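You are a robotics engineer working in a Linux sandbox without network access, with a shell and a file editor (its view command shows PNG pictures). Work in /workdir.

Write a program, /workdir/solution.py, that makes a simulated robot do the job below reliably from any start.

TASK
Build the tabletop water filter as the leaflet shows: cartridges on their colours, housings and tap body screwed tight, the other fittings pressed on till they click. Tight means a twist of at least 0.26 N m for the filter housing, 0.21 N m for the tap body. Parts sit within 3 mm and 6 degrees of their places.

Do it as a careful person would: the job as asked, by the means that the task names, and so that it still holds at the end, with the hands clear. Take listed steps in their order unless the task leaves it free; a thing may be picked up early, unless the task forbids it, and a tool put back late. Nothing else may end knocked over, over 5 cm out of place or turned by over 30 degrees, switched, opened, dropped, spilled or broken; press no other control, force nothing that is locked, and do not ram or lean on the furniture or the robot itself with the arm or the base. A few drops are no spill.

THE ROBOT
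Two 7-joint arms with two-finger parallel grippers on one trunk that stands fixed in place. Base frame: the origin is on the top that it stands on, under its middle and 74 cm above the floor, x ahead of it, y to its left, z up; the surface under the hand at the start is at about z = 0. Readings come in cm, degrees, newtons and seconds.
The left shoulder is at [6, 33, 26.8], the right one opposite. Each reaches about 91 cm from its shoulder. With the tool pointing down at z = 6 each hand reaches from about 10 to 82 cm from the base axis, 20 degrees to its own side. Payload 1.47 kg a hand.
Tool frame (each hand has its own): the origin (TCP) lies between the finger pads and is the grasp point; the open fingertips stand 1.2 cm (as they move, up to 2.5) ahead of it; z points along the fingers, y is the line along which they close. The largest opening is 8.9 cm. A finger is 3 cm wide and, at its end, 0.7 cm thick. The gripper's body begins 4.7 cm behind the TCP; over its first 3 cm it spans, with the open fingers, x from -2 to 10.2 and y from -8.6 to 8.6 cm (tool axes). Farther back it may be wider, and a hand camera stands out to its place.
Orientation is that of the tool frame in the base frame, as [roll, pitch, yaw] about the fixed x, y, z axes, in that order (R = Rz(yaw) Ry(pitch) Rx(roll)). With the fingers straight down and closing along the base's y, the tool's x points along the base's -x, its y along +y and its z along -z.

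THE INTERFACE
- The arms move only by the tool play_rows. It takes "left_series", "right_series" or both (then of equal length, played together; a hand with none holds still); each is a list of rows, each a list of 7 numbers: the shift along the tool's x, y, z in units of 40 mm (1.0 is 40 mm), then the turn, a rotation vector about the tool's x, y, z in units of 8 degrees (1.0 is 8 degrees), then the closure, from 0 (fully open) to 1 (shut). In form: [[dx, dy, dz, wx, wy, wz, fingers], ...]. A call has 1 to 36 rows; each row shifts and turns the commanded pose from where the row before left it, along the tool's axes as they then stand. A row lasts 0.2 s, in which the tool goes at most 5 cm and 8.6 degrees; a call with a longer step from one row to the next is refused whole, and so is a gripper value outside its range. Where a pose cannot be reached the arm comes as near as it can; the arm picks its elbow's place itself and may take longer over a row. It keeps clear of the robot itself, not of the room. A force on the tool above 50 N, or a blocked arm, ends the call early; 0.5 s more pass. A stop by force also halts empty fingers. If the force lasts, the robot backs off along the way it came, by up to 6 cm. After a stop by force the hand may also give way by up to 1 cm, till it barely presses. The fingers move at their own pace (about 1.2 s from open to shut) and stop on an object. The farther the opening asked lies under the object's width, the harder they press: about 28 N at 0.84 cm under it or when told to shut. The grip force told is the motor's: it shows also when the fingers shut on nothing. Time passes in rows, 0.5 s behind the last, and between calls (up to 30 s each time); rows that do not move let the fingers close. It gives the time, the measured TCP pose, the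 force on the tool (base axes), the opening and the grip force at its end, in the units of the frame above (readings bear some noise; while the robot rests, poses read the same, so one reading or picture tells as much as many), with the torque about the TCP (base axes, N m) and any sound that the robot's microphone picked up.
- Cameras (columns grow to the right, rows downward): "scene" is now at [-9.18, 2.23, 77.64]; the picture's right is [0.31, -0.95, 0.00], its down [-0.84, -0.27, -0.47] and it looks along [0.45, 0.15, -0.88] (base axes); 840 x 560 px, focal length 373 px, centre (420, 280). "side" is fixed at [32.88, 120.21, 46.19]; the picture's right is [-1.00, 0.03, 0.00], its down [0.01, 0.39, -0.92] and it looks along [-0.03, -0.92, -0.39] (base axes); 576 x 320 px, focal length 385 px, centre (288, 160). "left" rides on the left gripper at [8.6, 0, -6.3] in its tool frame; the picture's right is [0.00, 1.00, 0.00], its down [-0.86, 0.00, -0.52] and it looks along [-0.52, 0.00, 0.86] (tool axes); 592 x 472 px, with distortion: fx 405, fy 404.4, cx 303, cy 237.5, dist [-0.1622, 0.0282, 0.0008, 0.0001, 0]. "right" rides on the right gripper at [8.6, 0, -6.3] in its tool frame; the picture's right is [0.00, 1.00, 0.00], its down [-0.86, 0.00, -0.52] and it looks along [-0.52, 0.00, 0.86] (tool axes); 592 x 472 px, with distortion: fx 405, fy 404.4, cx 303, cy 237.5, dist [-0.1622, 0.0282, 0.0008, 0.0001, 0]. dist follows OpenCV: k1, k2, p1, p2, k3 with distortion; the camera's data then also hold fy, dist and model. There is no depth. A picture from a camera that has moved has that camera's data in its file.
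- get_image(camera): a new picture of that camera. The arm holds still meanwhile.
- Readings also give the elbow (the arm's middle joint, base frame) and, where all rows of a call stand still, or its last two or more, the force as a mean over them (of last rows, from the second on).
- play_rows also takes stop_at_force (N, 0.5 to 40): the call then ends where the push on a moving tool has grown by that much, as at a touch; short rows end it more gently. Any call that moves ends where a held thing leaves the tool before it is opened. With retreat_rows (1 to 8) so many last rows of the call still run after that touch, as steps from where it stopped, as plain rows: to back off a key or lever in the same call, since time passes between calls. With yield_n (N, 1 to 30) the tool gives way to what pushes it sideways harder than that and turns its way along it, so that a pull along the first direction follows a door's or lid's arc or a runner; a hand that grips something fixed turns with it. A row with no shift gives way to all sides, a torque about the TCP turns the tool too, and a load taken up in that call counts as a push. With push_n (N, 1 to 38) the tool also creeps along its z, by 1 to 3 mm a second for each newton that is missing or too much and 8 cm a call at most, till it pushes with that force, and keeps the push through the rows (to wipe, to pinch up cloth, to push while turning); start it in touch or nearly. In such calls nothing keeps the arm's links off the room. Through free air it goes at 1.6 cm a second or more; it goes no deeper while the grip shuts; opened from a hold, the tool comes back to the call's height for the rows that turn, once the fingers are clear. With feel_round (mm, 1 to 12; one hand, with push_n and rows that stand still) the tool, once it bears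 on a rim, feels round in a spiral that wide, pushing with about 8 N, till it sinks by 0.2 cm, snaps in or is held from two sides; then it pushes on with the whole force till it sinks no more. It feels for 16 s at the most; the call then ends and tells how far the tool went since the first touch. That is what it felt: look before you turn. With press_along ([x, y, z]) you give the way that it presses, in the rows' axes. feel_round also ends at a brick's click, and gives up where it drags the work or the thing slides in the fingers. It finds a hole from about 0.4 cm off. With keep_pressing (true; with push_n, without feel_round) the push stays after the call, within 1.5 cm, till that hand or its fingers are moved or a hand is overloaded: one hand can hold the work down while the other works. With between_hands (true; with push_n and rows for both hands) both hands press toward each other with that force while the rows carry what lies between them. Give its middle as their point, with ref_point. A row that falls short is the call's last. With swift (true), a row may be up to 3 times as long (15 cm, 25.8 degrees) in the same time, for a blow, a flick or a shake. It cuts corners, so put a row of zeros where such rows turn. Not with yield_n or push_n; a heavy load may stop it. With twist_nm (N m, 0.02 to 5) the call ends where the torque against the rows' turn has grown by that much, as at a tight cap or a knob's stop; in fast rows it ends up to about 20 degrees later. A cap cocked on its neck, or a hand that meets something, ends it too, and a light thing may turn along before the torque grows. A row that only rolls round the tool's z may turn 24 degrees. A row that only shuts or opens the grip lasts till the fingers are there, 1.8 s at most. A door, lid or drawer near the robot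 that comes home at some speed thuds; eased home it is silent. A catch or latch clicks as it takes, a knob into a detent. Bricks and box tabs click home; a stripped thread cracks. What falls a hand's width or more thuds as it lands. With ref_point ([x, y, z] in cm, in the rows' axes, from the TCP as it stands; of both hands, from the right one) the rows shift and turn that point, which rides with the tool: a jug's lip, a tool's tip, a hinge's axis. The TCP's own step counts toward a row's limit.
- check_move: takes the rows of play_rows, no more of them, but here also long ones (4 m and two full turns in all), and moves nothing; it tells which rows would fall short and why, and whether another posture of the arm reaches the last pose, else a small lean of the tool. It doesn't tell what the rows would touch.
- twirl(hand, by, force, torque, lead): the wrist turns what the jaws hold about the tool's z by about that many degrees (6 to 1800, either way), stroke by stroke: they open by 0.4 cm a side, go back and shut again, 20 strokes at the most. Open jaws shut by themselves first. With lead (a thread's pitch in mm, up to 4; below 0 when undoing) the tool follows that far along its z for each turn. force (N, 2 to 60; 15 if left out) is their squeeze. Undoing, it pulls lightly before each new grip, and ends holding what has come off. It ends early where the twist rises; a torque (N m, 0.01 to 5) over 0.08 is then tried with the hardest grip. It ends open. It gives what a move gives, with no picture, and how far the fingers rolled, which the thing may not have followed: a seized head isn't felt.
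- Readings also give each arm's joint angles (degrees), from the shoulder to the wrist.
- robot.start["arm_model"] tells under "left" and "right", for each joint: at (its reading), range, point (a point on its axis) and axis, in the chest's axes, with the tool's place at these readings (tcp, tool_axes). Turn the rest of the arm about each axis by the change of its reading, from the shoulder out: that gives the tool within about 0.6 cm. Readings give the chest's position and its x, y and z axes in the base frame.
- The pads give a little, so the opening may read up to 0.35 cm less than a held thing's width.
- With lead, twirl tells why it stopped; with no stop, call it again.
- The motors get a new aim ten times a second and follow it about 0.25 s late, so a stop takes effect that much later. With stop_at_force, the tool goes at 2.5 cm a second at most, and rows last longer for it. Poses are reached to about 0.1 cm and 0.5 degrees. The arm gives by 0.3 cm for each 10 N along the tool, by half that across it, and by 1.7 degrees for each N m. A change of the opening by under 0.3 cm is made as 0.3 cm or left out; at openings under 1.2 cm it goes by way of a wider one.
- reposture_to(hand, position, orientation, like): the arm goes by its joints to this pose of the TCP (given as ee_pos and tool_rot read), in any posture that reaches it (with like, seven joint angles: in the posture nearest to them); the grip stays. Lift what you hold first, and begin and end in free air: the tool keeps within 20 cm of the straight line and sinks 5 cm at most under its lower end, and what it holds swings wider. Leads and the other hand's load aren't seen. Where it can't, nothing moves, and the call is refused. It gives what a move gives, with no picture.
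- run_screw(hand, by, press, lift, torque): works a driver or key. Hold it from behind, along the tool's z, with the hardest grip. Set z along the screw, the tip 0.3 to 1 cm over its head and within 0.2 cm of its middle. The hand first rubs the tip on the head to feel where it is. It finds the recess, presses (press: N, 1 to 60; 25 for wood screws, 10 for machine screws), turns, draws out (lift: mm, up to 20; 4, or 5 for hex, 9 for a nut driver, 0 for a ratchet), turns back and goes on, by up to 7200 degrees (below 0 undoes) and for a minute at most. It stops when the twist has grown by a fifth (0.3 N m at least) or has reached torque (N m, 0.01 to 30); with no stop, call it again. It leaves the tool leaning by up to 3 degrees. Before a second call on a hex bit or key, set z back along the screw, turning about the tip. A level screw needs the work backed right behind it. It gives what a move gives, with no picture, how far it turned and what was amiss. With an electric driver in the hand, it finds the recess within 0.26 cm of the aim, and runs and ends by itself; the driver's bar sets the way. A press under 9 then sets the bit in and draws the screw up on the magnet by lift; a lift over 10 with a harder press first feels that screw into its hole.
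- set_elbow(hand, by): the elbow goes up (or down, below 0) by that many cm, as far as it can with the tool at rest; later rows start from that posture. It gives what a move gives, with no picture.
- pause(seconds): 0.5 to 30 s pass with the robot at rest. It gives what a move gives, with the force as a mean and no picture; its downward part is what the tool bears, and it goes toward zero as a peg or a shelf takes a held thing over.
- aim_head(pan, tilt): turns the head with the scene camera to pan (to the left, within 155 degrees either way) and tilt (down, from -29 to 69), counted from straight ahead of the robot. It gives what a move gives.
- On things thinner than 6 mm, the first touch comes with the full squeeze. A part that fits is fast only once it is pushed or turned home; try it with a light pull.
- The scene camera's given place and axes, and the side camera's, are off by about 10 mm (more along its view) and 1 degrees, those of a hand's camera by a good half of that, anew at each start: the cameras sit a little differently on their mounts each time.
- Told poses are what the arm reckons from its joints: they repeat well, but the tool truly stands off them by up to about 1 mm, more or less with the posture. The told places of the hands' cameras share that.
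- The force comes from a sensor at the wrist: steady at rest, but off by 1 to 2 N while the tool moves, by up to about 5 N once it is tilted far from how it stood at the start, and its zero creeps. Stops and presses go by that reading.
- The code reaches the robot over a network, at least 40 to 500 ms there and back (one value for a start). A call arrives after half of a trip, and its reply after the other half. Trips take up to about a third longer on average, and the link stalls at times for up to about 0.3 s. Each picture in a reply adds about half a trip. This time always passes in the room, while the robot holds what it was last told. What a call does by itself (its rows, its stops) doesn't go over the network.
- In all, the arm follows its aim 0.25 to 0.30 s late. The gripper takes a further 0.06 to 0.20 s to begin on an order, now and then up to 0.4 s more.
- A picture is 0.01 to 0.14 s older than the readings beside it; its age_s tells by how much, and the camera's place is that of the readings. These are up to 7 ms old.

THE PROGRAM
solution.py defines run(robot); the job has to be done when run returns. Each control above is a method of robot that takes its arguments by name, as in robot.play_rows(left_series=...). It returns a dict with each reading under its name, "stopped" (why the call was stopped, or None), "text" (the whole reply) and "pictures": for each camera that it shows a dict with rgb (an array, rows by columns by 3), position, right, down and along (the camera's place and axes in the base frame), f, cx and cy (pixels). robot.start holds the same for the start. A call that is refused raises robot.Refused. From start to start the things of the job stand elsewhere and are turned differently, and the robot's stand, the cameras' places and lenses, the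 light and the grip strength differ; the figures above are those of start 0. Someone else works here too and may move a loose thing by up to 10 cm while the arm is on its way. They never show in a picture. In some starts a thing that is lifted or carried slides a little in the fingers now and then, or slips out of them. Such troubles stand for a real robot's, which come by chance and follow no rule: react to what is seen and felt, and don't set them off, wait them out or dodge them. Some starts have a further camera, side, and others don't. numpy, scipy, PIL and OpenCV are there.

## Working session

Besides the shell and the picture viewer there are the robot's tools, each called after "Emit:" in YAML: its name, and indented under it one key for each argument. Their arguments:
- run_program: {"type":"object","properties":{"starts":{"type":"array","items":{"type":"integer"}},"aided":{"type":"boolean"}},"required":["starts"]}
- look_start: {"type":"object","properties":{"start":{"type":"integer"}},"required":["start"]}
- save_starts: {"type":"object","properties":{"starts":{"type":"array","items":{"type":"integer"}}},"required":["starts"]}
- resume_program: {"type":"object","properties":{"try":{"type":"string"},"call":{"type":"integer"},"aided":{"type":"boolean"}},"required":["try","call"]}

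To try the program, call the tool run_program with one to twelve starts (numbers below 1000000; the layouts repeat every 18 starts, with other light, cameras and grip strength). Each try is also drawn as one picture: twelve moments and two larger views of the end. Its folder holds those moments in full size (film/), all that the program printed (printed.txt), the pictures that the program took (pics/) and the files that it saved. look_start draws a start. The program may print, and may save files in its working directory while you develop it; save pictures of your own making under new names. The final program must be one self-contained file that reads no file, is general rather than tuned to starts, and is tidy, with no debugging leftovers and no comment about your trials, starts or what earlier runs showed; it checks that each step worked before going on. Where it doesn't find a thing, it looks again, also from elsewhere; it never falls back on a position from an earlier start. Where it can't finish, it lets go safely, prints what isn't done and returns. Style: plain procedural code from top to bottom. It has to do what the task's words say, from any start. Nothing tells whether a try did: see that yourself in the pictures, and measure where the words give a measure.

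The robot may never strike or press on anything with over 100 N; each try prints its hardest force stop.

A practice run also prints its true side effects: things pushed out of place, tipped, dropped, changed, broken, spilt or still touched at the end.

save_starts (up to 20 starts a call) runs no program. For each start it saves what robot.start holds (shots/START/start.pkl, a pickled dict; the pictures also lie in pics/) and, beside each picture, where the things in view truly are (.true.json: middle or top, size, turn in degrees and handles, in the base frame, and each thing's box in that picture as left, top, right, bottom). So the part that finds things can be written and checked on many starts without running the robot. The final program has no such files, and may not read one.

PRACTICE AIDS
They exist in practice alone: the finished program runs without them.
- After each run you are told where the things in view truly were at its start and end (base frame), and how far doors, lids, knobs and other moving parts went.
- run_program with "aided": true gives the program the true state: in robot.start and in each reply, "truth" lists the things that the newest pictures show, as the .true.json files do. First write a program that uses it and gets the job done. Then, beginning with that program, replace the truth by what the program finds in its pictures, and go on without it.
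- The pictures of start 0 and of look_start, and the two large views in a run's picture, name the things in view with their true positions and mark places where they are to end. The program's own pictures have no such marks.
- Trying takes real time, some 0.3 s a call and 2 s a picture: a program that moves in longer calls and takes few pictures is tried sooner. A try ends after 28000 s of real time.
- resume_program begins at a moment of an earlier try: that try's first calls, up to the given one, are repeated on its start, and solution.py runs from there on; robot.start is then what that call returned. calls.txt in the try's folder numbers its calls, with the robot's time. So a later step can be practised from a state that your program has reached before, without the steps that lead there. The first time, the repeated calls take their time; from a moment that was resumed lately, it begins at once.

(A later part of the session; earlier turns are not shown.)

Emit:
run_program:
  starts: [306,307,308,309,310,311,312,315,318,319,320,322]

```text
start 306: the program ran to its end; ended at 1378 s after 676 calls; force stops 0; side effects: none; picture: runs/023_start306/film.png
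truly, at the start (base frame, cm): filter base middle [37.6, 21.1, 3.1], turned -96.0 degrees; sealing ring middle [26.4, 63.6, 1.4], turned -90.0 degrees; yellow cartridge middle [52.2, 36.6, 4.6], turned 145.0 degrees; sealing ring middle [26.4, 55.0, 1.4], turned -90.0 degrees; black cartridge middle [35.5, 73.7, 4.6], turned 71.0 degrees; sealing ring middle [26.4, 46.4, 1.4], turned -90.0 degrees; green cartridge middle [35.0, 55.0, 5.1], turned -90.0 degrees; tap washer middle [26.9, -20.7, 1.5], turned -88.0 degrees; drip well middle [35.2, -20.4, 1.4], turned -88.0 degrees; drip grid middle [34.9, -11.1, 1.8], turned -88.0 degrees; filter housing middle [56.1, 61.1, 2.8], turned -133.0 degrees; filter housing middle [43.6, 55.0, 5.6], turned -90.0 degrees; filter housing middle [41.2, 49.9, 3.3], turned 56.0 degrees; red elbow middle [20.3, 31.5, 0.8], turned -48.0 degrees; orange elbow middle [24.0, -3.2, 1.4], turned 9.0 degrees; pressure gauge middle [12.0, -4.8, 1.7], turned 151.0 degrees
truly, at the end (base frame, cm): filter base middle [37.5, 21.1, 3.1], turned -96.0 degrees; sealing ring middle [42.2, 32.7, 3.9], turned -160.0 degrees; yellow cartridge middle [42.3, 32.6, 8.3], turned 148.0 degrees; sealing ring middle [41.3, 24.1, 3.9], turned -179.0 degrees; black cartridge middle [41.4, 24.2, 8.3], turned 2.0 degrees; sealing ring middle [40.4, 15.7, 3.9], turned -73.0 degrees; green cartridge middle [40.5, 15.7, 8.3], turned -154.0 degrees; tap washer middle [32.9, 16.0, 4.0], turned -36.0 degrees; drip well middle [32.4, 9.3, 4.6], turned 84.0 degrees; drip grid middle [32.5, 9.4, 5.4], turned -96.0 degrees; filter housing middle [41.4, 24.2, 9.2], turned -112.0 degrees; filter housing middle [42.3, 32.6, 9.2], turned -127.0 degrees; filter housing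 middle [40.5, 15.7, 9.2], turned 2.0 degrees; red elbow middle [34.5, 35.5, 5.4], turned -98.0 degrees; orange elbow middle [34.1, 31.0, 5.4], turned -96.0 degrees; pressure gauge middle [34.0, 26.0, 5.4], turned 75.0 degrees
Looking for the housing, because it is not where it was.

start 307: the program ran to its end; ended at 1205 s after 577 calls; force stops 0; side effects: none; picture: runs/023_start307/film.png
truly, at the start (base frame, cm): filter base middle [29.3, -8.2, 3.1], turned 106.0 degrees; sealing ring middle [26.4, 33.6, 1.4], turned -90.0 degrees; yellow cartridge middle [13.1, 6.8, 4.6], turned -21.0 degrees; sealing ring middle [26.4, 25.0, 1.4], turned -90.0 degrees; black cartridge middle [50.9, 4.5, 4.6], turned 15.0 degrees; sealing ring middle [26.4, 16.4, 1.4], turned -90.0 degrees; green cartridge middle [37.3, 20.2, 5.1], turned -3.0 degrees; tap washer middle [26.7, -51.1, 1.5], turned -90.0 degrees; drip well middle [11.7, -52.8, 0.9], turned 134.0 degrees; drip grid middle [35.0, -41.8, 1.8], turned -90.0 degrees; filter housing middle [49.9, 40.0, 2.8], turned 125.0 degrees; filter housing middle [43.6, 25.0, 5.6], turned -90.0 degrees; filter housing middle [43.6, 16.4, 5.6], turned -90.0 degrees; red elbow middle [12.5, -20.3, 0.8], turned -57.0 degrees; orange elbow middle [45.3, -23.5, 0.8], turned 160.0 degrees; pressure gauge middle [38.0, -32.8, 2.2], turned -18.0 degrees
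truly, at the end (base frame, cm): filter base middle [29.3, -8.2, 3.1], turned 106.0 degrees; sealing ring middle [26.9, -12.5, 3.9], turned -45.0 degrees; yellow cartridge middle [29.2, -20.7, 8.3], turned -74.0 degrees; sealing ring middle [24.6, -4.3, 3.9], turned -108.0 degrees; black cartridge middle [26.9, -12.5, 8.3], turned 22.0 degrees; sealing ring middle [29.2, -20.6, 3.9], turned -156.0 degrees; green cartridge middle [24.5, -4.3, 8.3], turned 45.0 degrees; tap washer middle [31.6, -1.8, 4.0], turned -2.0 degrees; drip well middle [29.6, 4.6, 4.6], turned 106.0 degrees; drip grid middle [29.7, 4.5, 5.4], turned 106.0 degrees; filter housing middle [24.6, -4.3, 9.2], turned 48.0 degrees; filter housing middle [26.9, -12.5, 9.2], turned -154.0 degrees; filter housing middle [29.2, -20.7, 9.2], turned -119.0 degrees; red elbow middle [37.5, -20.4, 5.4], turned 106.0 degrees; orange elbow middle [36.2, -16.1, 5.4], turned 106.0 degrees; pressure gauge middle [34.4, -11.4, 5.4], turned -140.0 degrees
Looking for the orange elbow, because it is not where it was.
Looking for the gauge, because it has slipped out of the fingers.

start 308: the program ran to its end; ended at 1239 s after 587 calls; force stops 0; side effects: none; picture: runs/023_start308/film.png
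truly, at the start (base frame, cm): filter base middle [32.4, 3.3, 3.1], turned -90.0 degrees; sealing ring middle [27.8, 43.6, 1.4], turned -90.0 degrees; yellow cartridge middle [46.8, 44.3, 5.1], turned 176.0 degrees; sealing ring middle [27.8, 35.0, 1.4], turned -90.0 degrees; black cartridge middle [29.0, 52.9, 4.6], turned 61.0 degrees; sealing ring middle [27.7, 26.4, 1.4], turned -90.0 degrees; green cartridge middle [38.0, 38.2, 5.1], turned -24.0 degrees; tap washer middle [27.6, -45.1, 1.5], turned -88.0 degrees; drip well middle [35.9, -44.8, 1.4], turned -88.0 degrees; drip grid middle [35.5, -35.5, 1.8], turned -88.0 degrees; filter housing middle [54.4, 21.2, 2.8], turned -2.0 degrees; filter housing middle [45.0, 34.9, 5.6], turned -90.0 degrees; filter housing middle [44.9, 26.3, 5.6], turned -90.0 degrees; red elbow middle [16.2, -5.6, 0.8], turned 69.0 degrees; orange elbow middle [31.9, -22.4, 1.2], turned 98.0 degrees; pressure gauge middle [47.4, -16.7, 1.7], turned 164.0 degrees
truly, at the end (base frame, cm): filter base middle [32.3, 3.3, 3.1], turned -90.0 degrees; sealing ring middle [35.8, 6.8, 3.9], turned -53.0 degrees; yellow cartridge middle [35.9, 15.3, 8.3], turned 138.0 degrees; sealing ring middle [35.8, 15.2, 3.9], turned 157.0 degrees; black cartridge middle [35.8, 6.7, 8.3], turned -21.0 degrees; sealing ring middle [35.8, -1.6, 3.9], turned -45.0 degrees; green cartridge middle [35.8, -1.7, 8.3], turned -86.0 degrees; tap washer middle [28.3, -2.2, 4.0], turned 92.0 degrees; drip well middle [28.4, -8.9, 4.6], turned 90.0 degrees; drip grid middle [28.4, -8.9, 5.4], turned -90.0 degrees; filter housing middle [35.8, -1.7, 9.2], turned -51.0 degrees; filter housing middle [35.8, 6.8, 9.2], turned -140.0 degrees; filter housing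 middle [35.8, 15.3, 9.2], turned -88.0 degrees; red elbow middle [27.8, 17.3, 5.4], turned -90.0 degrees; orange elbow middle [27.8, 12.8, 5.4], turned -90.0 degrees; pressure gauge middle [28.3, 7.8, 5.4], turned 164.0 degrees
Looking for the housing, because it is not where it was.

start 309: the program ran to its end; ended at 1256 s after 616 calls; force stops 0; side effects: none; picture: runs/023_start309/film.png
truly, at the start (base frame, cm): filter base middle [32.9, -20.3, 3.1], turned -92.0 degrees; sealing ring middle [25.5, 22.5, 1.4], turned -90.0 degrees; yellow cartridge middle [28.0, 36.7, 4.6], turned -66.0 degrees; sealing ring middle [25.5, 13.9, 1.4], turned -90.0 degrees; black cartridge middle [6.2, -13.3, 4.6], turned -144.0 degrees; sealing ring middle [25.4, 5.3, 1.4], turned -90.0 degrees; green cartridge middle [32.8, 12.5, 5.1], turned -123.0 degrees; tap washer middle [28.0, -62.1, 1.5], turned -89.0 degrees; drip well middle [36.3, -62.0, 1.4], turned -89.0 degrees; drip grid middle [36.1, -52.7, 1.8], turned -89.0 degrees; filter housing middle [55.4, 6.4, 2.8], turned 27.0 degrees; filter housing middle [42.7, 13.9, 5.6], turned -90.0 degrees; filter housing middle [42.6, 5.3, 5.6], turned -90.0 degrees; red elbow middle [40.0, -42.4, 1.4], turned 109.0 degrees; orange elbow middle [44.6, -32.7, 0.8], turned -154.0 degrees; pressure gauge middle [16.8, -26.5, 1.7], turned -135.0 degrees
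truly, at the end (base frame, cm): filter base middle [32.9, -20.3, 3.1], turned -92.0 degrees; sealing ring middle [36.2, -25.4, 3.9], turned -139.0 degrees; yellow cartridge middle [36.8, -8.4, 8.3], turned -130.0 degrees; sealing ring middle [36.4, -16.9, 3.9], turned -124.0 degrees; black cartridge middle [36.5, -17.0, 8.3], turned -62.0 degrees; sealing ring middle [36.7, -8.4, 3.9], turned -110.0 degrees; green cartridge middle [36.3, -25.4, 8.3], turned -163.0 degrees; tap washer middle [28.7, -25.7, 4.0], turned 137.0 degrees; drip well middle [28.8, -32.4, 4.6], turned 89.0 degrees; drip grid middle [28.9, -32.4, 5.4], turned -92.0 degrees; filter housing middle [36.3, -25.4, 9.2], turned 170.0 degrees; filter housing middle [36.5, -16.9, 9.2], turned -117.0 degrees; filter housing middle [36.7, -8.4, 9.2], turned -100.0 degrees; red elbow middle [28.8, -6.2, 5.4], turned -91.0 degrees; orange elbow middle [28.7, -10.7, 5.4], turned -92.0 degrees; pressure gauge middle [29.0, -15.7, 5.4], turned -83.0 degrees

start 310: the program ran to its end; ended at 1273 s after 583 calls; force stops 0; side effects: none; picture: runs/023_start310/film.png
truly, at the start (base frame, cm): filter base middle [34.0, -8.5, 3.1], turned -90.0 degrees; sealing ring middle [25.8, 33.9, 1.4], turned -90.0 degrees; yellow cartridge middle [30.3, 43.9, 4.6], turned 7.0 degrees; sealing ring middle [25.8, 25.3, 1.4], turned -90.0 degrees; black cartridge middle [63.4, 24.0, 4.6], turned 16.0 degrees; sealing ring middle [25.8, 16.7, 1.4], turned -90.0 degrees; green cartridge middle [34.6, 29.1, 5.1], turned -86.0 degrees; tap washer middle [27.8, -52.7, 1.5], turned -90.0 degrees; drip well middle [36.1, -52.7, 1.4], turned -90.0 degrees; drip grid middle [36.1, -43.4, 1.8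], turned -90.0 degrees; filter housing middle [43.0, 33.9, 5.6], turned -90.0 degrees; filter housing middle [42.5, 25.1, 3.3], turned -34.0 degrees; filter housing middle [43.0, 16.7, 5.6], turned -90.0 degrees; red elbow middle [46.9, -15.0, 0.8], turned 72.0 degrees; orange elbow middle [20.6, -20.0, 0.8], turned -44.0 degrees; pressure gauge middle [13.3, -49.7, 1.7], turned 11.0 degrees
truly, at the end (base frame, cm): filter base middle [34.0, -8.5, 3.1], turned -90.0 degrees; sealing ring middle [37.5, -5.1, 3.9], turned 90.0 degrees; yellow cartridge middle [37.5, 3.6, 8.3], turned -62.0 degrees; sealing ring middle [37.5, -13.5, 3.9], turned -135.0 degrees; black cartridge middle [37.5, -5.0, 8.3], turned -13.0 degrees; sealing ring middle [37.5, 3.5, 3.9], turned -130.0 degrees; green cartridge middle [37.5, -13.5, 8.3], turned -133.0 degrees; tap washer middle [30.0, -14.0, 4.0], turned 98.0 degrees; drip well middle [30.1, -20.7, 4.6], turned -90.0 degrees; drip grid middle [30.1, -20.7, 5.4], turned -90.0 degrees; filter housing middle [37.5, 3.5, 9.2], turned -139.0 degrees; filter housing middle [37.5, -13.5, 9.2], turned 140.0 degrees; filter housing middle [37.5, -5.0, 9.2], turned -124.0 degrees; red elbow middle [29.5, 5.5, 5.4], turned -90.0 degrees; orange elbow middle [29.5, 1.0, 5.4], turned -90.0 degrees; pressure gauge middle [13.3, -49.7, 1.7], turned 11.0 degrees
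Looking for the black cartridge, because it has slipped out of the fingers.
Looking for the housing, because it is not where it was.
Looking for the gauge, because it is not where it was.
Stopped, because no fingertip gets at the gauge. Not done: gauge, spout.

start 311: the program ran to its end; ended at 1398 s after 650 calls; force stops 0; side effects: none; picture: runs/023_start311/film.png
truly, at the start (base frame, cm): filter base middle [27.2, -5.2, 3.1], turned -88.0 degrees; sealing ring middle [21.0, 38.3, 1.4], turned -91.0 degrees; yellow cartridge middle [58.3, 7.5, 4.6], turned 18.0 degrees; sealing ring middle [20.8, 29.7, 1.4], turned -91.0 degrees; black cartridge middle [54.2, 22.7, 4.6], turned -16.0 degrees; sealing ring middle [20.7, 21.1, 1.4], turned -91.0 degrees; green cartridge middle [28.6, 30.3, 5.1], turned -173.0 degrees; tap washer middle [22.1, -46.2, 1.5], turned -94.0 degrees; drip well middle [30.4, -46.8, 1.4], turned -94.0 degrees; drip grid middle [31.0, -37.5, 1.8], turned -94.0 degrees; filter housing middle [9.6, 47.2, 2.8], turned 133.0 degrees; filter housing middle [38.0, 29.4, 5.6], turned -91.0 degrees; filter housing middle [37.9, 20.8, 5.6], turned -91.0 degrees; red elbow middle [22.5, -58.7, 0.8], turned -128.0 degrees; pressure gauge middle [7.0, -17.0, 1.7], turned -118.0 degrees; flow knob middle [22.6, -39.6, 1.6], turned -94.0 degrees
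truly, at the end (base frame, cm): filter base middle [27.1, -5.2, 3.1], turned -88.0 degrees; sealing ring middle [30.2, 7.0, 3.9], turned -64.0 degrees; yellow cartridge middle [30.2, 6.9, 8.3], turned 0.0 degrees; sealing ring middle [30.7, -10.1, 3.9], turned -38.0 degrees; black cartridge middle [30.4, -1.6, 8.3], turned -63.0 degrees; sealing ring middle [30.5, -1.7, 3.9], turned -138.0 degrees; green cartridge middle [30.8, -10.1, 8.3], turned 138.0 degrees; tap washer middle [23.3, -10.9, 4.0], turned 97.0 degrees; drip well middle [23.7, -17.5, 4.6], turned 92.0 degrees; drip grid middle [23.7, -17.4, 5.4], turned -88.0 degrees; filter housing middle [30.8, -10.1, 9.2], turned 65.0 degrees; filter housing middle [30.5, -1.6, 9.2], turned -150.0 degrees; filter housing middle [30.2, 6.9, 9.2], turned -110.0 degrees; red elbow middle [22.2, 8.6, 5.4], turned -88.0 degrees; orange elbow middle [22.3, 4.2, 5.4], turned -88.0 degrees; pressure gauge middle [23.0, -0.8, 5.4], turned -16.0 degrees

start 312: the program ran to its end; ended at 1463 s after 636 calls; force stops 0; side effects: wp drain on the floor; picture: runs/023_start312/film.png
truly, at the start (base frame, cm): filter base middle [28.0, -1.3, 3.1], turned -90.0 degrees; sealing ring middle [21.4, 38.6, 1.4], turned -90.0 degrees; yellow cartridge middle [45.7, 9.2, 4.6], turned -113.0 degrees; sealing ring middle [21.4, 30.0, 1.4], turned -90.0 degrees; black cartridge middle [26.4, 48.9, 4.6], turned -154.0 degrees; sealing ring middle [21.4, 21.4, 1.4], turned -90.0 degrees; green cartridge middle [29.9, 27.7, 5.1], turned -134.0 degrees; tap washer middle [23.5, -47.1, 1.5], turned -89.0 degrees; drip well middle [31.8, -46.9, 1.4], turned -89.0 degrees; drip grid middle [31.7, -37.6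, 1.8], turned -89.0 degrees; filter housing middle [49.5, 45.6, 2.8], turned 43.0 degrees; filter housing middle [38.6, 30.0, 5.6], turned -90.0 degrees; filter housing middle [38.6, 21.4, 5.6], turned -90.0 degrees; red elbow middle [23.8, -24.0, 1.1], turned 122.0 degrees; orange elbow middle [2.7, -41.5, 0.8], turned 47.0 degrees; pressure gauge middle [13.2, -10.7, 1.7], turned -122.0 degrees
truly, at the end (base frame, cm): filter base middle [28.0, -1.3, 3.1], turned -90.0 degrees; sealing ring middle [31.5, 2.2, 3.9], turned -90.0 degrees; yellow cartridge middle [31.4, 10.8, 8.3], turned -97.0 degrees; sealing ring middle [31.4, -6.3, 3.9], turned 30.0 degrees; black cartridge middle [31.4, 2.2, 8.3], turned 115.0 degrees; sealing ring middle [31.4, 10.7, 3.9], turned -124.0 degrees; green cartridge middle [31.5, -6.3, 8.3], turned -176.0 degrees; tap washer middle [24.0, -6.8, 4.0], turned 104.0 degrees; drip well middle [24.2, -13.5, 4.6], turned -90.0 degrees; drip grid middle [24.1, -13.5, 5.4], turned -90.0 degrees; filter housing middle [31.5, -6.3, 9.2], turned 45.0 degrees; filter housing middle [31.4, 2.2, 9.2], turned -140.0 degrees; filter housing middle [31.4, 10.7, 9.2], turned -98.0 degrees; red elbow middle [23.8, -24.0, 1.1], turned 122.0 degrees; orange elbow middle [3.2, -87.1, -73.2], turned -162.0 degrees; pressure gauge middle [13.2, -10.7, 1.7], turned -122.0 degrees
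Trying anew, because the drip well does not go onto its seat.
Looking for the orange elbow, because it is not where it was.
Looking for the orange elbow, because it has slipped out of the fingers.
Stopped, because no orange elbow was found. Not done: orange elbow, red elbow, gauge, spout.

start 315: the program ran to its end; ended at 775 s after 362 calls; force stops 0; side effects: none; picture: runs/023_start315/film.png
truly, at the start (base frame, cm): filter base middle [29.0, 6.5, 3.1], turned -90.0 degrees; sealing ring middle [21.4, 48.6, 1.4], turned -90.0 degrees; yellow cartridge middle [19.9, 60.2, 4.6], turned -104.0 degrees; sealing ring middle [21.4, 40.0, 1.4], turned -90.0 degrees; black cartridge middle [47.3, 18.5, 4.6], turned 150.0 degrees; sealing ring middle [21.4, 31.4, 1.4], turned -90.0 degrees; green cartridge middle [31.6, 37.5, 5.1], turned 27.0 degrees; tap washer middle [21.2, -35.8, 1.5], turned -90.0 degrees; drip well middle [29.5, -35.8, 1.4], turned -90.0 degrees; drip grid middle [29.5, -26.5, 1.8], turned -90.0 degrees; filter housing middle [32.7, 57.4, 2.8], turned -33.0 degrees; filter housing middle [38.6, 40.0, 5.6], turned -90.0 degrees; filter housing middle [38.6, 31.4, 5.6], turned -90.0 degrees; red elbow middle [14.6, -4.3, 0.8], turned -91.0 degrees; orange elbow middle [16.7, -10.5, 0.8], turned 23.0 degrees; pressure gauge middle [19.7, -18.0, 2.2], turned 173.0 degrees
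truly, at the end (base frame, cm): filter base middle [28.9, 6.5, 3.1], turned -90.0 degrees; sealing ring middle [32.2, 18.6, 3.9], turned -80.0 degrees; yellow cartridge middle [32.3, 18.6, 8.3], turned 166.0 degrees; sealing ring middle [32.3, 10.1, 3.9], turned 37.0 degrees; black cartridge middle [32.3, 10.1, 8.3], turned -165.0 degrees; sealing ring middle [32.5, 1.6, 3.9], turned -115.0 degrees; green cartridge middle [32.5, 1.5, 8.3], turned -25.0 degrees; tap washer middle [21.2, -35.8, 1.5], turned -90.0 degrees; drip well middle [29.5, -35.8, 1.4], turned -90.0 degrees; drip grid middle [29.5, -26.5, 1.8], turned -90.0 degrees; filter housing middle [27.0, 73.5, 2.8], turned -83.0 degrees; filter housing middle [32.4, 10.1, 9.2], turned -152.0 degrees; filter housing middle [32.3, 18.6, 9.2], turned -84.0 degrees; red elbow middle [14.6, -4.3, 0.8], turned -91.0 degrees; orange elbow middle [16.7, -10.5, 0.8], turned 23.0 degrees; pressure gauge middle [19.7, -18.0, 2.2], turned 173.0 degrees
Looking for the black cartridge, because it has slipped out of the fingers.
Looking for the black cartridge, because it is not where it was.
Looking for the housing, because it has slipped out of the fingers.
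Stopped, because no housing was found. Not done: housing, tap washer, drip well, mineral cartridge, drip grid, tap body, flow knob, orange elbow, red elbow, gauge, spout.

start 318: the program ran to its end; ended at 928 s after 435 calls; force stops 0; side effects: none; picture: runs/023_start318/film.png
truly, at the start (base frame, cm): filter base middle [30.9, 26.3, 3.1], turned 20.0 degrees; sealing ring middle [26.8, 62.9, 1.4], turned -90.0 degrees; yellow cartridge middle [35.0, 71.5, 4.6], turned -62.0 degrees; sealing ring middle [26.8, 54.3, 1.4], turned -90.0 degrees; black cartridge middle [5.3, 58.6, 4.6], turned 31.0 degrees; sealing ring middle [26.7, 45.7, 1.4], turned -90.0 degrees; green cartridge middle [35.4, 58.6, 5.1], turned 127.0 degrees; tap washer middle [27.8, -22.7, 1.5], turned -88.0 degrees; drip well middle [17.2, -19.2, 0.9], turned -176.0 degrees; drip grid middle [35.7, -13.1, 1.8], turned -88.0 degrees; filter housing middle [22.9, 72.9, 2.8], turned 126.0 degrees; filter housing middle [44.0, 54.2, 5.6], turned -90.0 degrees; filter housing middle [43.9, 45.6, 5.6], turned -90.0 degrees; red elbow middle [29.1, 3.4, 0.8], turned -165.0 degrees; orange elbow middle [15.4, 5.5, 0.8], turned 177.0 degrees; pressure gauge middle [36.6, 4.3, 1.7], turned -95.0 degrees
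truly, at the end (base frame, cm): filter base middle [31.0, 26.5, 3.1], turned 21.0 degrees; sealing ring middle [18.6, 25.5, 3.9], turned 29.0 degrees; yellow cartridge middle [18.5, 25.5, 8.3], turned 81.0 degrees; sealing ring middle [34.4, 31.5, 3.9], turned -129.0 degrees; black cartridge middle [26.5, 28.6, 8.3], turned -66.0 degrees; sealing ring middle [26.4, 28.6, 3.9], turned -129.0 degrees; green cartridge middle [34.5, 31.5, 8.3], turned 92.0 degrees; tap washer middle [38.9, 21.7, 4.0], turned 37.0 degrees; drip well middle [17.2, -19.2, 0.9], turned -176.0 degrees; drip grid middle [35.7, -13.1, 1.8], turned -88.0 degrees; filter housing middle [34.4, 31.6, 9.2], turned -120.0 degrees; filter housing middle [26.5, 28.6, 9.2], turned -156.0 degrees; filter housing middle [18.5, 25.6, 9.2], turned -161.0 degrees; red elbow middle [29.1, 3.4, 0.8], turned -165.0 degrees; orange elbow middle [15.4, 5.5, 0.8], turned 177.0 degrees; pressure gauge middle [36.6, 4.3, 1.7], turned -95.0 degrees
Looking for the ring, because it has slipped out of the fingers.
Looking for the housing, because it is not where it was.
Trying anew, because there is no free way for the right hand.
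Looking for the tap washer, because it has slipped out of the fingers.
Looking for the tap washer, because it has slipped out of the fingers.
Trying anew, because the fingers did not get the tap washer.
Looking for the tap washer, because it is not where it was.
Stopped, because no fingertip gets at the tap washer. Not done: tap washer, drip well, mineral cartridge, drip grid, tap body, flow knob, orange elbow, red elbow, gauge, spout.

start 319: the program ran to its end; ended at 894 s after 365 calls; force stops 0; side effects: none; picture: runs/023_start319/film.png
truly, at the start (base frame, cm): filter base middle [31.7, 23.9, 3.1], turned -32.0 degrees; sealing ring middle [26.4, 63.6, 1.4], turned -90.0 degrees; yellow cartridge middle [37.1, 45.8, 5.1], turned 86.0 degrees; sealing ring middle [26.4, 55.0, 1.4], turned -90.0 degrees; black cartridge middle [57.6, 47.8, 4.6], turned 4.0 degrees; sealing ring middle [26.4, 46.4, 1.4], turned -90.0 degrees; green cartridge middle [34.0, 56.1, 5.1], turned 103.0 degrees; tap washer middle [25.8, -25.1, 1.5], turned -91.0 degrees; drip well middle [34.1, -25.2, 1.4], turned -91.0 degrees; drip grid middle [34.2, -15.9, 1.8], turned -91.0 degrees; filter housing middle [12.5, 64.8, 2.8], turned -108.0 degrees; filter housing middle [43.6, 55.0, 5.6], turned -90.0 degrees; filter housing middle [43.6, 46.4, 5.6], turned -90.0 degrees; red elbow middle [46.2, 0.8, 0.8], turned 75.0 degrees; orange elbow middle [20.7, -14.4, 0.8], turned -27.0 degrees; pressure gauge middle [38.1, 2.8, 1.7], turned -38.0 degrees
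truly, at the end (base frame, cm): filter base middle [31.7, 23.9, 3.1], turned -32.0 degrees; sealing ring middle [30.6, 28.8, 3.9], turned 129.0 degrees; yellow cartridge middle [23.4, 33.2, 8.3], turned -80.0 degrees; sealing ring middle [23.3, 33.2, 3.9], turned 74.0 degrees; black cartridge middle [30.6, 28.8, 8.3], turned -27.0 degrees; sealing ring middle [37.8, 24.4, 3.9], turned -51.0 degrees; green cartridge middle [37.8, 24.3, 8.3], turned 52.0 degrees; tap washer middle [25.8, -25.1, 1.5], turned -91.0 degrees; drip well middle [34.1, -25.2, 1.4], turned -91.0 degrees; drip grid middle [34.2, -15.9, 1.8], turned -91.0 degrees; filter housing middle [12.5, 64.8, 2.8], turned -108.0 degrees; filter housing middle [43.6, 55.0, 5.6], turned -90.0 degrees; filter housing middle [16.9, 12.2, 5.1], turned 169.0 degrees; red elbow middle [46.2, 0.8, 0.8], turned 75.0 degrees; orange elbow middle [20.7, -14.4, 0.8], turned -27.0 degrees; pressure gauge middle [38.1, 2.8, 1.7], turned -38.0 degrees
Trying anew, because there is no free way for the right hand.
Trying anew, because there is no free way for the right hand.
Trying anew, because there is no free way for the right hand.
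Trying anew, because there is no free way for the right hand.
Trying anew, because there is no free way for the right hand.
Trying anew, because there is no free way for the right hand.
Trying anew, because there is no free way for the right hand.
Trying anew, because there is no free way for the right hand.
Trying anew, because there is no free way for the right hand.
Trying anew, because there is no free way for the right hand.
Trying anew, because there is no free way for the right hand.
Stopped, because it did not go on in many tries. Not done: housing, housing, housing, tap washer, drip well, mineral cartridge, drip grid, tap body, flow knob, orange elbow, red elbow, gauge, spout.

start 320: the program ran to its end; ended at 198 s after 89 calls; force stops 0; side effects: none; picture: runs/023_start320/film.png
truly, at the start (base frame, cm): filter base middle [28.2, -0.2, 3.1], turned 34.0 degrees; sealing ring middle [25.3, 39.4, 1.4], turned -92.0 degrees; yellow cartridge middle [42.9, 38.6, 5.1], turned 53.0 degrees; sealing ring middle [25.0, 30.8, 1.4], turned -92.0 degrees; black cartridge middle [50.7, 32.0, 4.6], turned -102.0 degrees; sealing ring middle [24.8, 22.2, 1.4], turned -92.0 degrees; green cartridge middle [32.1, 28.4, 5.1], turned -66.0 degrees; tap washer middle [27.9, -47.1, 1.5], turned -88.0 degrees; drip well middle [36.2, -46.8, 1.4], turned -88.0 degrees; drip grid middle [35.8, -37.5, 1.8], turned -88.0 degrees; filter housing middle [53.4, 8.8, 2.8], turned 151.0 degrees; filter housing middle [42.2, 30.4, 5.6], turned -92.0 degrees; filter housing middle [42.0, 21.8, 5.6], turned -92.0 degrees; red elbow middle [43.9, -23.9, 1.2], turned 108.0 degrees; orange elbow middle [20.6, -21.5, 0.8], turned -114.0 degrees; pressure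 gauge middle [29.3, -28.5, 2.2], turned 170.0 degrees
truly, at the end (base frame, cm): filter base middle [28.2, -0.2, 3.1], turned 34.0 degrees; sealing ring middle [25.3, 39.4, 1.4], turned -92.0 degrees; yellow cartridge middle [42.9, 38.6, 5.1], turned 53.0 degrees; sealing ring middle [25.0, 30.8, 1.4], turned -92.0 degrees; black cartridge middle [50.7, 32.0, 4.6], turned -102.0 degrees; sealing ring middle [24.8, 22.2, 1.4], turned -92.0 degrees; green cartridge middle [32.1, 28.4, 5.1], turned -66.0 degrees; tap washer middle [27.9, -47.1, 1.5], turned -88.0 degrees; drip well middle [36.2, -46.8, 1.4], turned -88.0 degrees; drip grid middle [35.8, -37.5, 1.8], turned -88.0 degrees; filter housing middle [53.4, 8.8, 2.8], turned 151.0 degrees; filter housing middle [42.2, 30.4, 5.6], turned -92.0 degrees; filter housing middle [42.0, 21.8, 5.6], turned -92.0 degrees; red elbow middle [43.9, -23.9, 1.2], turned 108.0 degrees; orange elbow middle [20.6, -21.5, 0.8], turned -114.0 degrees; pressure gauge middle [29.3, -28.5, 2.2], turned 170.0 degrees
Stopped, because no ring was found. Not done: ring, ring, ring, yellow cartridge, black cartridge, green cartridge, housing, housing, housing, tap washer, drip well, mineral cartridge, drip grid, tap body, flow knob, orange elbow, red elbow, gauge, spout.

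start 322: the program ran to its end; ended at 692 s after 315 calls; force stops 0; side effects: none; picture: runs/023_start322/film.png
truly, at the start (base frame, cm): filter base middle [34.0, 1.5, 3.1], turned -90.0 degrees; sealing ring middle [26.4, 43.6, 1.4], turned -90.0 degrees; yellow cartridge middle [55.6, 9.0, 4.6], turned -148.0 degrees; sealing ring middle [26.4, 35.0, 1.4], turned -90.0 degrees; black cartridge middle [12.8, 11.5, 4.6], turned -24.0 degrees; sealing ring middle [26.4, 26.4, 1.4], turned -90.0 degrees; green cartridge middle [36.9, 36.8, 5.1], turned -32.0 degrees; tap washer middle [27.1, -40.5, 1.5], turned -90.0 degrees; drip well middle [35.4, -40.5, 1.4], turned -90.0 degrees; drip grid middle [35.4, -31.2, 1.8], turned -90.0 degrees; filter housing middle [53.5, 50.3, 2.8], turned 140.0 degrees; filter housing middle [43.6, 35.0, 5.6], turned -90.0 degrees; filter housing middle [43.6, 26.4, 5.6], turned -90.0 degrees; red elbow middle [19.8, -47.8, 0.8], turned 122.0 degrees; orange elbow middle [30.1, -21.7, 1.3], turned -49.0 degrees; pressure gauge middle [17.7, -11.8, 1.7], turned 44.0 degrees
truly, at the end (base frame, cm): filter base middle [34.0, 1.5, 3.1], turned -90.0 degrees; sealing ring middle [37.5, 13.4, 3.9], turned 129.0 degrees; yellow cartridge middle [37.6, 13.5, 8.3], turned -102.0 degrees; sealing ring middle [37.6, 5.0, 3.9], turned -11.0 degrees; black cartridge middle [37.5, 5.0, 8.3], turned -58.0 degrees; sealing ring middle [37.5, -3.6, 3.9], turned -134.0 degrees; green cartridge middle [37.5, -3.5, 8.3], turned -91.0 degrees; tap washer middle [27.1, -40.5, 1.5], turned -90.0 degrees; drip well middle [35.4, -40.5, 1.4], turned -90.0 degrees; drip grid middle [35.4, -31.2, 1.8], turned -90.0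 degrees; filter housing middle [37.5, -3.5, 10.0], turned 63.0 degrees; filter housing middle [37.6, 13.5, 9.2], turned -166.0 degrees; filter housing middle [37.5, 5.0, 9.2], turned -131.0 degrees; red elbow middle [19.8, -47.8, 0.8], turned 122.0 degrees; orange elbow middle [30.1, -21.7, 1.3], turned -49.0 degrees; pressure gauge middle [17.7, -11.8, 1.7], turned 44.0 degrees
Looking for the housing, because it has slipped out of the fingers.
Trying anew, because the fingers met something beside the housing.
Stopped, because the housing is stuck. Not done: housing, tap washer, drip well, mineral cartridge, drip grid, tap body, flow knob, orange elbow, red elbow, gauge, spout.
```

```bash
cd /workdir && md5sum solution.py && ls runs/023_start320 runs/023_start320/film && ls runs/023_start320/pics | wc -l && cut -c1-200 runs/023_start320/calls.txt | head -100; cat dev.py | head -80
```

```text
e68b78ba0906a5d3a2a8fccbf6b4076b  solution.py
runs/023_start320:
calls.txt
film
film.png
pics
printed.txt
solution.py

runs/023_start320/film:
00_0s.png
01_12s.png
02_24s.png
03_48s.png
04_62s.png
05_75s.png
06_89s.png
07_107s.png
08_123s.png
09_154s.png
10_174s.png
11_198s.png
76
1 2.2 s reposture_to
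2 4.4 s reposture_to
3 7.2 s reposture_to
4 7.3 s get_image
5 12.2 s play_rows
6 12.4 s get_image
7 15.3 s play_rows
8 15.4 s get_image
9 18.1 s reposture_to
10 18.2 s get_image
11 21.1 s reposture_to
12 21.3 s get_image
13 24.2 s reposture_to
14 26.2 s reposture_to
15 29.0 s reposture_to
16 29.1 s get_image
17 32.1 s reposture_to
18 32.3 s get_image
19 35.2 s reposture_to
20 35.4 s get_image
21 40.8 s reposture_to
22 43.6 s reposture_to
23 43.8 s get_image
24 48.0 s play_rows
25 48.2 s get_image
26 51.5 s reposture_to
27 51.6 s get_image
28 55.6 s reposture_to
29 58.4 s reposture_to
30 58.6 s get_image
31 61.9 s reposture_to
32 64.1 s reposture_to
33 66.9 s reposture_to
34 69.6 s reposture_to
35 69.8 s get_image
36 74.7 s play_rows
37 74.9 s get_image
38 78.1 s reposture_to
39 78.3 s get_image
40 82.5 s reposture_to
41 85.3 s reposture_to
42 85.4 s get_image
43 88.8 s reposture_to
44 100.7 s reposture_to
45 103.2 s reposture_to
46 103.4 s get_image
47 106.9 s play_rows
48 107.1 s get_image
49 109.3 s reposture_to
50 109.5 s get_image
51 111.3 s reposture_to
52 111.5 s get_image
53 114.2 s play_rows
54 117.4 s reposture_to
55 119.8 s reposture_to
56 120.0 s get_image
57 123.5 s play_rows
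58 123.7 s get_image
59 125.8 s reposture_to
60 126.0 s get_image
61 127.9 s reposture_to
62 128.1 s get_image
63 138.7 s reposture_to
64 140.8 s reposture_to
65 143.5 s reposture_to
66 146.3 s reposture_to
67 146.4 s get_image
68 149.3 s reposture_to
69 149.5 s get_image
70 151.7 s play_rows
71 151.9 s get_image
72 154.0 s reposture_to
73 154.2 s get_image
74 157.2 s reposture_to
75 157.4 s get_image
76 160.3 s play_rows
77 163.3 s reposture_to
78 165.4 s reposture_to
79 168.3 s reposture_to
80 168.5 s get_image
81 171.4 s reposture_to
82 171.6 s get_image
83 173.7 s play_rows
84 173.8 s get_image
85 176.0 s reposture_to
86 176.2 s get_image
87 179.2 s reposture_to
88 179.4 s get_image
89 198.0 s play_rows

# ---- development recorder
import pickle as _pk, time as _tm, os as _os, traceback as _tb
_ST=int(_os.getcwd().split('start')[-1].split('_')[0]) if 'start' in _os.getcwd() else -1
class _Rec:
    def __init__(s, robot):
        s._r=robot; s.start=robot.start; s.Refused=robot.Refused; s.n=0; s.f=open('log.pkl','wb'); _pk.dump(('start',{},robot.start,0),s.f); s.t=_tm.process_time(); s.truth=None
    def __getattr__(s, name):
        def f(**kw):
            cpu=_tm.process_time()-s.t
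            if S['reading']['t']>S.get('cap',1e9): S['cap']=1e9; raise TimeoutError('cap')
            try: r=getattr(s._r,name)(**kw)
            except s.Refused as e:
                _pk.dump((name,kw,str(e),cpu),s.f); s.f.flush(); s.n+=1; s.t=_tm.process_time(); raise
            r['wall']=_tm.time(); _pk.dump((name,kw,r,cpu),s.f); s.f.flush(); s.n+=1; s.t=_tm.process_time()
            if name=='get_image': s.truth=r.get('truth')
            return r
        return f
def _fmt(a):
    if isinstance(a,np.ndarray) and a.shape==(4,4): a=np.r_[a[:3,3],turn_vector(a)]
    if isinstance(a,(np.ndarray,list,tuple)): return '['+' '.join(_fmt(x) for x in a)+']'
    if isinstance(a,(float,np.floating)): return ('%.2f'%a).replace('-0.00','0').replace('0.00','0') if abs(a)<10 else '%.1f'%a
    return str(a)
def note(*a,view=None,pose=None):
    n=getattr(S['robot'],'n',0)
    open('notes.txt','a').write('%d %.0f '%(n,S['reading']['t'])+' '.join(_fmt(x) for x in a)+'\n')
    if view is not None:
        q=project(view,before(view,pose),outline(view,SHAPES[a[1]],before(view,pose),400)[0]); im=view['image'][...,::-1].copy()
        for p in q: cv2.circle(im,tuple(np.round(p*8).astype(int)),3,(0,255,0),-1,cv2.LINE_AA,3)
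        _os.makedirs('o',exist_ok=True); cv2.imwrite('o/%04d_%s.jpg'%(n,a[0]),cv2.rotate(im,cv2.ROTATE_180),[1,88])
def save_state():
    _pk.dump({k:v for k,v in S.items() if k not in('robot','views','room','reading')},open('state%04d.pkl'%S['robot'].n,'wb'))
def said():
    t=S['reading']['text']; return ' / '.join(l for l in t.split('\n') if not l.startswith(('left_','right_','chest','head','t:')))[:400]
def true_rel(name,goal):
    T=[t for t in S['robot'].truth or [] if t['name']==name]
    if not T: return None
    t=min(T,key=lambda t:np.linalg.norm(np.array(t['centre'][:2])-goal[:2,3])); return np.r_[np.array(t['centre'][:2])-goal[:2,3],t['foot_top_z'][0]-TOP,t['tilt'],t['yaw']]
_TN={'housing':'filter housing','ring':'sealing ring','gauge':'pressure gauge'}
```

View /workdir/runs/023_start320/film.png

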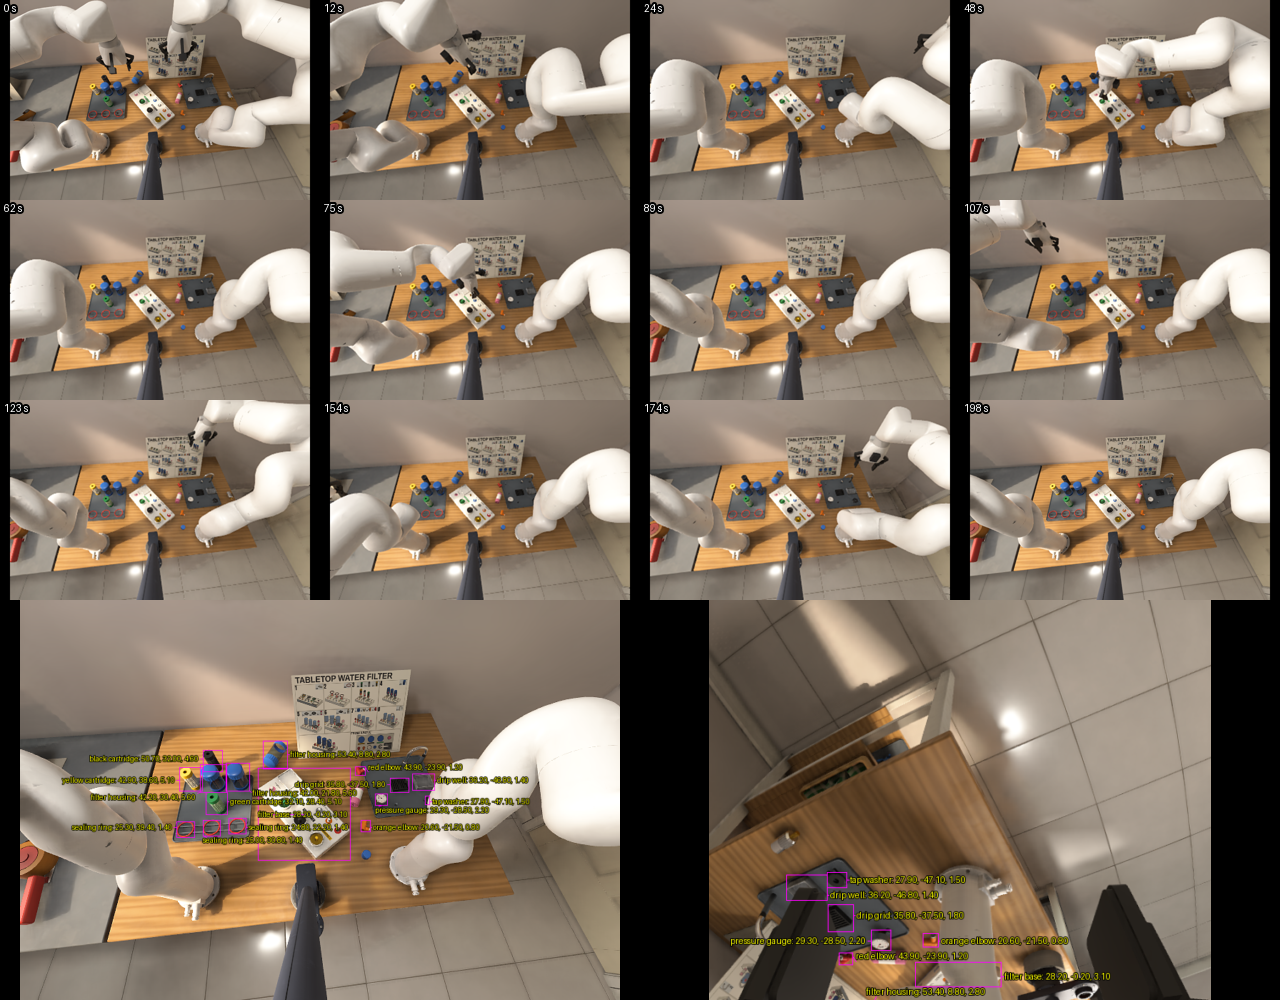

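```bash
cd /workdir && ls runs/023_start320/pics | head -12; cat runs/023_start320/pics/$(ls runs/023_start320/pics | grep json | sed -n 6p); echo; cat mont.py; cat src/75_survey.py | grep -v "note("
```

```text
000_left.json
000_left.png
000_right.json
000_right.png
000_scene.json
000_scene.png
000_side.json
000_side.png
005_right.json
005_right.png
008_left.json
008_left.png
{"position": [32.53, -4.91, 48.6], "right": [-0.8202, -0.5722, 0.0016], "down": [-0.5567, 0.7987, 0.2287], "along": [-0.1322, 0.1866, -0.9734], "f": 405.0, "cx": 303.0, "cy": 237.5, "fy": 404.4, "dist": [-0.1622, 0.0282, 0.0008, 0.0001, 0], "model": "radial", "age_s": 0.034}
import sys, cv2, numpy as np
def mont(files,out,cols=2,scale=1.0,labels=True):
    ims=[cv2.imread(f) if isinstance(f,str) else f for f in files]
    ims=[cv2.resize(i,None,fx=scale,fy=scale,interpolation=cv2.INTER_AREA if scale<1 else cv2.INTER_CUBIC) for i in ims]
    h=max(i.shape[0] for i in ims); w=max(i.shape[1] for i in ims)
    rows=(len(ims)+cols-1)//cols
    M=np.zeros((rows*h,cols*w,3),np.uint8)
    for k,i in enumerate(ims):
        r,c=divmod(k,cols); M[r*h:r*h+i.shape[0],c*w:c*w+i.shape[1]]=i
        if labels and isinstance(files[k],str): cv2.putText(M,files[k][-32:],(c*w+3,r*h+12),0,0.4,(0,255,255),1)
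    cv2.imwrite(out,M)
if __name__=='__main__':
    mont(sys.argv[4:],sys.argv[1],int(sys.argv[2]),float(sys.argv[3]))

# ---------------------------------------------------------------- taking stock

COUNTS = {kind: 3 if kind in ("ring", "housing") else 1 for kind in LOOKS if kind != "base"}
FAIR, GOOD = 0.36, 0.47  # the least quality of a fit that counts as a find, and that ends a search early


def lookout(hand, around, distance=40, height=40, tilt=18):
    return from_polar(hand, [SIDE[hand] * around, distance, height, 0, 0, 0]) @ turn((0, 1, 0), tilt)


def lookouts():
    """Two rounds of further (hand, pose) places from which the table is seen."""
    return [[(hand, lookout(hand, around, distance, height, tilt)) for hand in HANDS for around in arounds]
            for arounds, distance, height, tilt in (((-40, 0, 40, 80), 48, 30, 10), ((-70, -20, 20, 60, 120), 32, 28, 0))]


def visit(hand, pose):
    """The picture from a place, in a list that is empty if the hand cannot get there."""
    with suppress(Trouble):
        travel(hand, pose)
        return [look(hand)]
    return []


def look_aside(hand, point):
    """A picture of a point with the tool swung round it, in a list that is empty if there is no room for that."""
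    poses = (about(point, angle) @ tool(hand) for angle in (75, -75, 45, -45))
    pose = next((pose for pose in poses if free_way(hand, pose, MARGINS[:2])), None)
    return [] if pose is None else visit(hand, pose)


def views_of(hand):
    return [view for view in S["views"] if view["hand"] == hand]


def spout_on_peg(views):
    """The quality and pose of the spout where it stands on its tray."""
    tray = next(thing for thing in S["things"] if thing["kind"] == "peg tray")
    pose, quality, _ = settle("spout", tray["pose"] @ shift(*PEGS[0], 0.5), views, [], (12, 8, 4, 2), 0.01)
    return 1.2 * quality, pose


def find_fallen(kind, views, count):
    """Looks for things that may have come to rest anywhere and in any way: (quality, pose) pairs."""
    finds = [spout_on_peg(views)] if kind == "spout" else []
    for table in (LOOKS, FALLEN):
        finds += search(kind, table[kind], views, S["things"], count, True) if kind in table else []
    for _, pose in best_apart(SHAPES[kind], finds)[:count + 1]:
        sure = sum(quality > 0.62 for quality, _ in best_apart(SHAPES[kind], finds))
        if sure < count and headroom(S["room"]["roomy"], carry(pose, SHAPES[kind]["points"])) < -0.3:
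            finds.append(tumbled(kind, pose, views, S["things"]))
    return finds


def find_missing(views, fallen, least):
    """Looks in the views for the things whose places are not known; returns the kinds that are still missing."""
    for kind, count in COUNTS.items():
        lacking = count - sum(thing["kind"] == kind for thing in S["things"])
        if lacking:
            finds = (find_fallen(kind, views, lacking) if fallen else [spout_on_peg(views)] if kind == "spout"
                     else search(kind, LOOKS[kind], views, S["things"], lacking))
            S["things"] += [{"kind": kind, "pose": at_rest(kind, pose)}
                            for quality, pose in best_apart(SHAPES[kind], finds)[:lacking] if quality > least]
    return [kind for kind, count in COUNTS.items() if sum(thing["kind"] == kind for thing in S["things"]) < count]


def survey():
    """Looks over the table, calibrates both hand cameras on the base, and finds the things."""
    x = GROUND[..., 0].astype(np.float32)
    S["table"] = (x > -10) & (x < 75)
    S["furniture"] = cv2.resize(np.where(x > 74, 200, np.clip((x - 45) * 1.45, 0, 29)), MAP_SHAPE[::-1])
    S["room"] = map_room([])
    for hand, around in (("right", 110), ("left", -55), ("left", 0), ("left", 55), ("left", 110),
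                         ("right", -55), ("right", 0), ("right", 55)):
        visit(hand, lookout(hand, around))
    for hand in HANDS:
        learn_cast(hand, views_of(hand), GROUND[(np.abs(x - 28) < 22) & (np.abs(GROUND[..., 1]) < 40)], WOOD)
    finds = search("base", LOOKS["base"], S["views"], [])
    for places in lookouts():
        finds = finds or search("base", LOOKS["base"], look_from(places), [])
    if not finds:
        raise Trouble("the filter's base was not found")
    base = placed(*finds[0][1][:2, 3], 0, bearing(finds[0][1][:3, 0]))
    for hand in ("right", "left"):
        for yaw in (-110, 0, 110):
            visit(hand, pointing_down((*base[:2, 3], 21), bearing(base[:3, 3] - S[hand]["points"][1]) + yaw))
        base = calibrate(hand, views_of(hand), base)
        learn_cast(hand, views_of(hand), carry(base, np.linspace((-15, -2, TOP), (5, -2, TOP), 40)), 1)
        visit(hand, lookout(hand, 50, 50, 40, 8))
        park(hand)
    S["base"] = {"kind": "base", "pose": base}
    S["things"] = [S["base"]]
    learn_room(S["views"], base)
    find_missing(S["views"], False, FAIR)


def look_from(places):
    """Takes a picture from each (hand, pose) that can be reached."""
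    views = []
    for hand, pose in places:
        if can_visit(hand, pose):
            make_room(hand)
            S[hand]["grip"] = FULL_OPEN
            views += visit(hand, pose)
    return views


def can_visit(hand, pose):
    S["margin"] = MARGINS[0]
    return route_from_park(hand, pose, FULL_OPEN, S["room"]) is not None


def over(hand, point, yaw):
    """A place from which the hand's camera looks down on a point; yaw counts from the arm's own direction."""
    place = polar(hand, pointing_down(point + 4 * heading(bearing(point - S[hand]["points"][1]) + yaw), 0))
    return hand, from_polar(hand, [place[0], np.clip(place[1], 30, 62), 22, 0, 0, yaw])


def would_show(pose, spots):
    """How well a hand's camera would show each of the spots from a pose, past all that stands about."""
    eye = pose @ MOUNT
    right, down, depth = carry(inverse(eye), spots).T
    rays = spots[:, None] + np.linspace(0.02, 0.5, 25)[:, None] * (eye[:3, 3] - spots)[:, None]
    framed = (np.abs(right) < 0.6 * depth) & (down > -0.48 * depth) & (down < 0.25 * depth)
    return framed * (headroom(S["room"]["exact"], rays) > 0) * np.minimum(25 / np.maximum(depth, 1), 1) ** 2


def close_places(point):
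    """Places from which the ground round a point is seen, each best for what the earlier ones leave hidden."""
    spots = GROUND[::2, ::2][np.linalg.norm((GROUND[::2, ::2] - point)[..., :2], axis=2) < 18]
    spots[:, 2] = S["room"]["exact"][cells(spots)] + 0.4
    weights = np.exp(-np.linalg.norm((spots - point)[:, :2], axis=1) / 3.5) * (spots[:, 2] < DECK + 2)
    centres = [point] + [point + 8 * heading(angle) for angle in range(0, 360, 60)]
    places = [over(*choice) for choice in product(HANDS, centres, range(-150, 151, 50))]
    shown = np.array([would_show(pose, spots) * (1 if hand == S["busy"] else 0.75) for hand, pose in places])
    while (shown @ weights).max() > 0:
        best = (shown @ weights).argmax()
        if can_visit(*places[best]):
            weights *= 1 - 0.75 * shown[best]
            yield places[best]
        shown[[hand == places[best][0] and np.linalg.norm((pose - places[best][1]) @ MOUNT[:, 3]) < 6
               for hand, pose in places]] = 0


def seek(kind, point=None):
    """Looks for a missing thing: round the point where it was last, then all over the table from two heights."""
    S["searches"] += 1
    S["room"], views, rounds = map_room(S["things"]), [], lookouts()
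    if point is not None:
        near = close_places(point)
        rounds = [islice(near, 2), islice(near, 2), islice(near, 2)] + rounds
    for places in rounds:
        views += look_from(places)
        if kind not in find_missing(views, True, FAIR if places is rounds[-1] else GOOD):
            return
```

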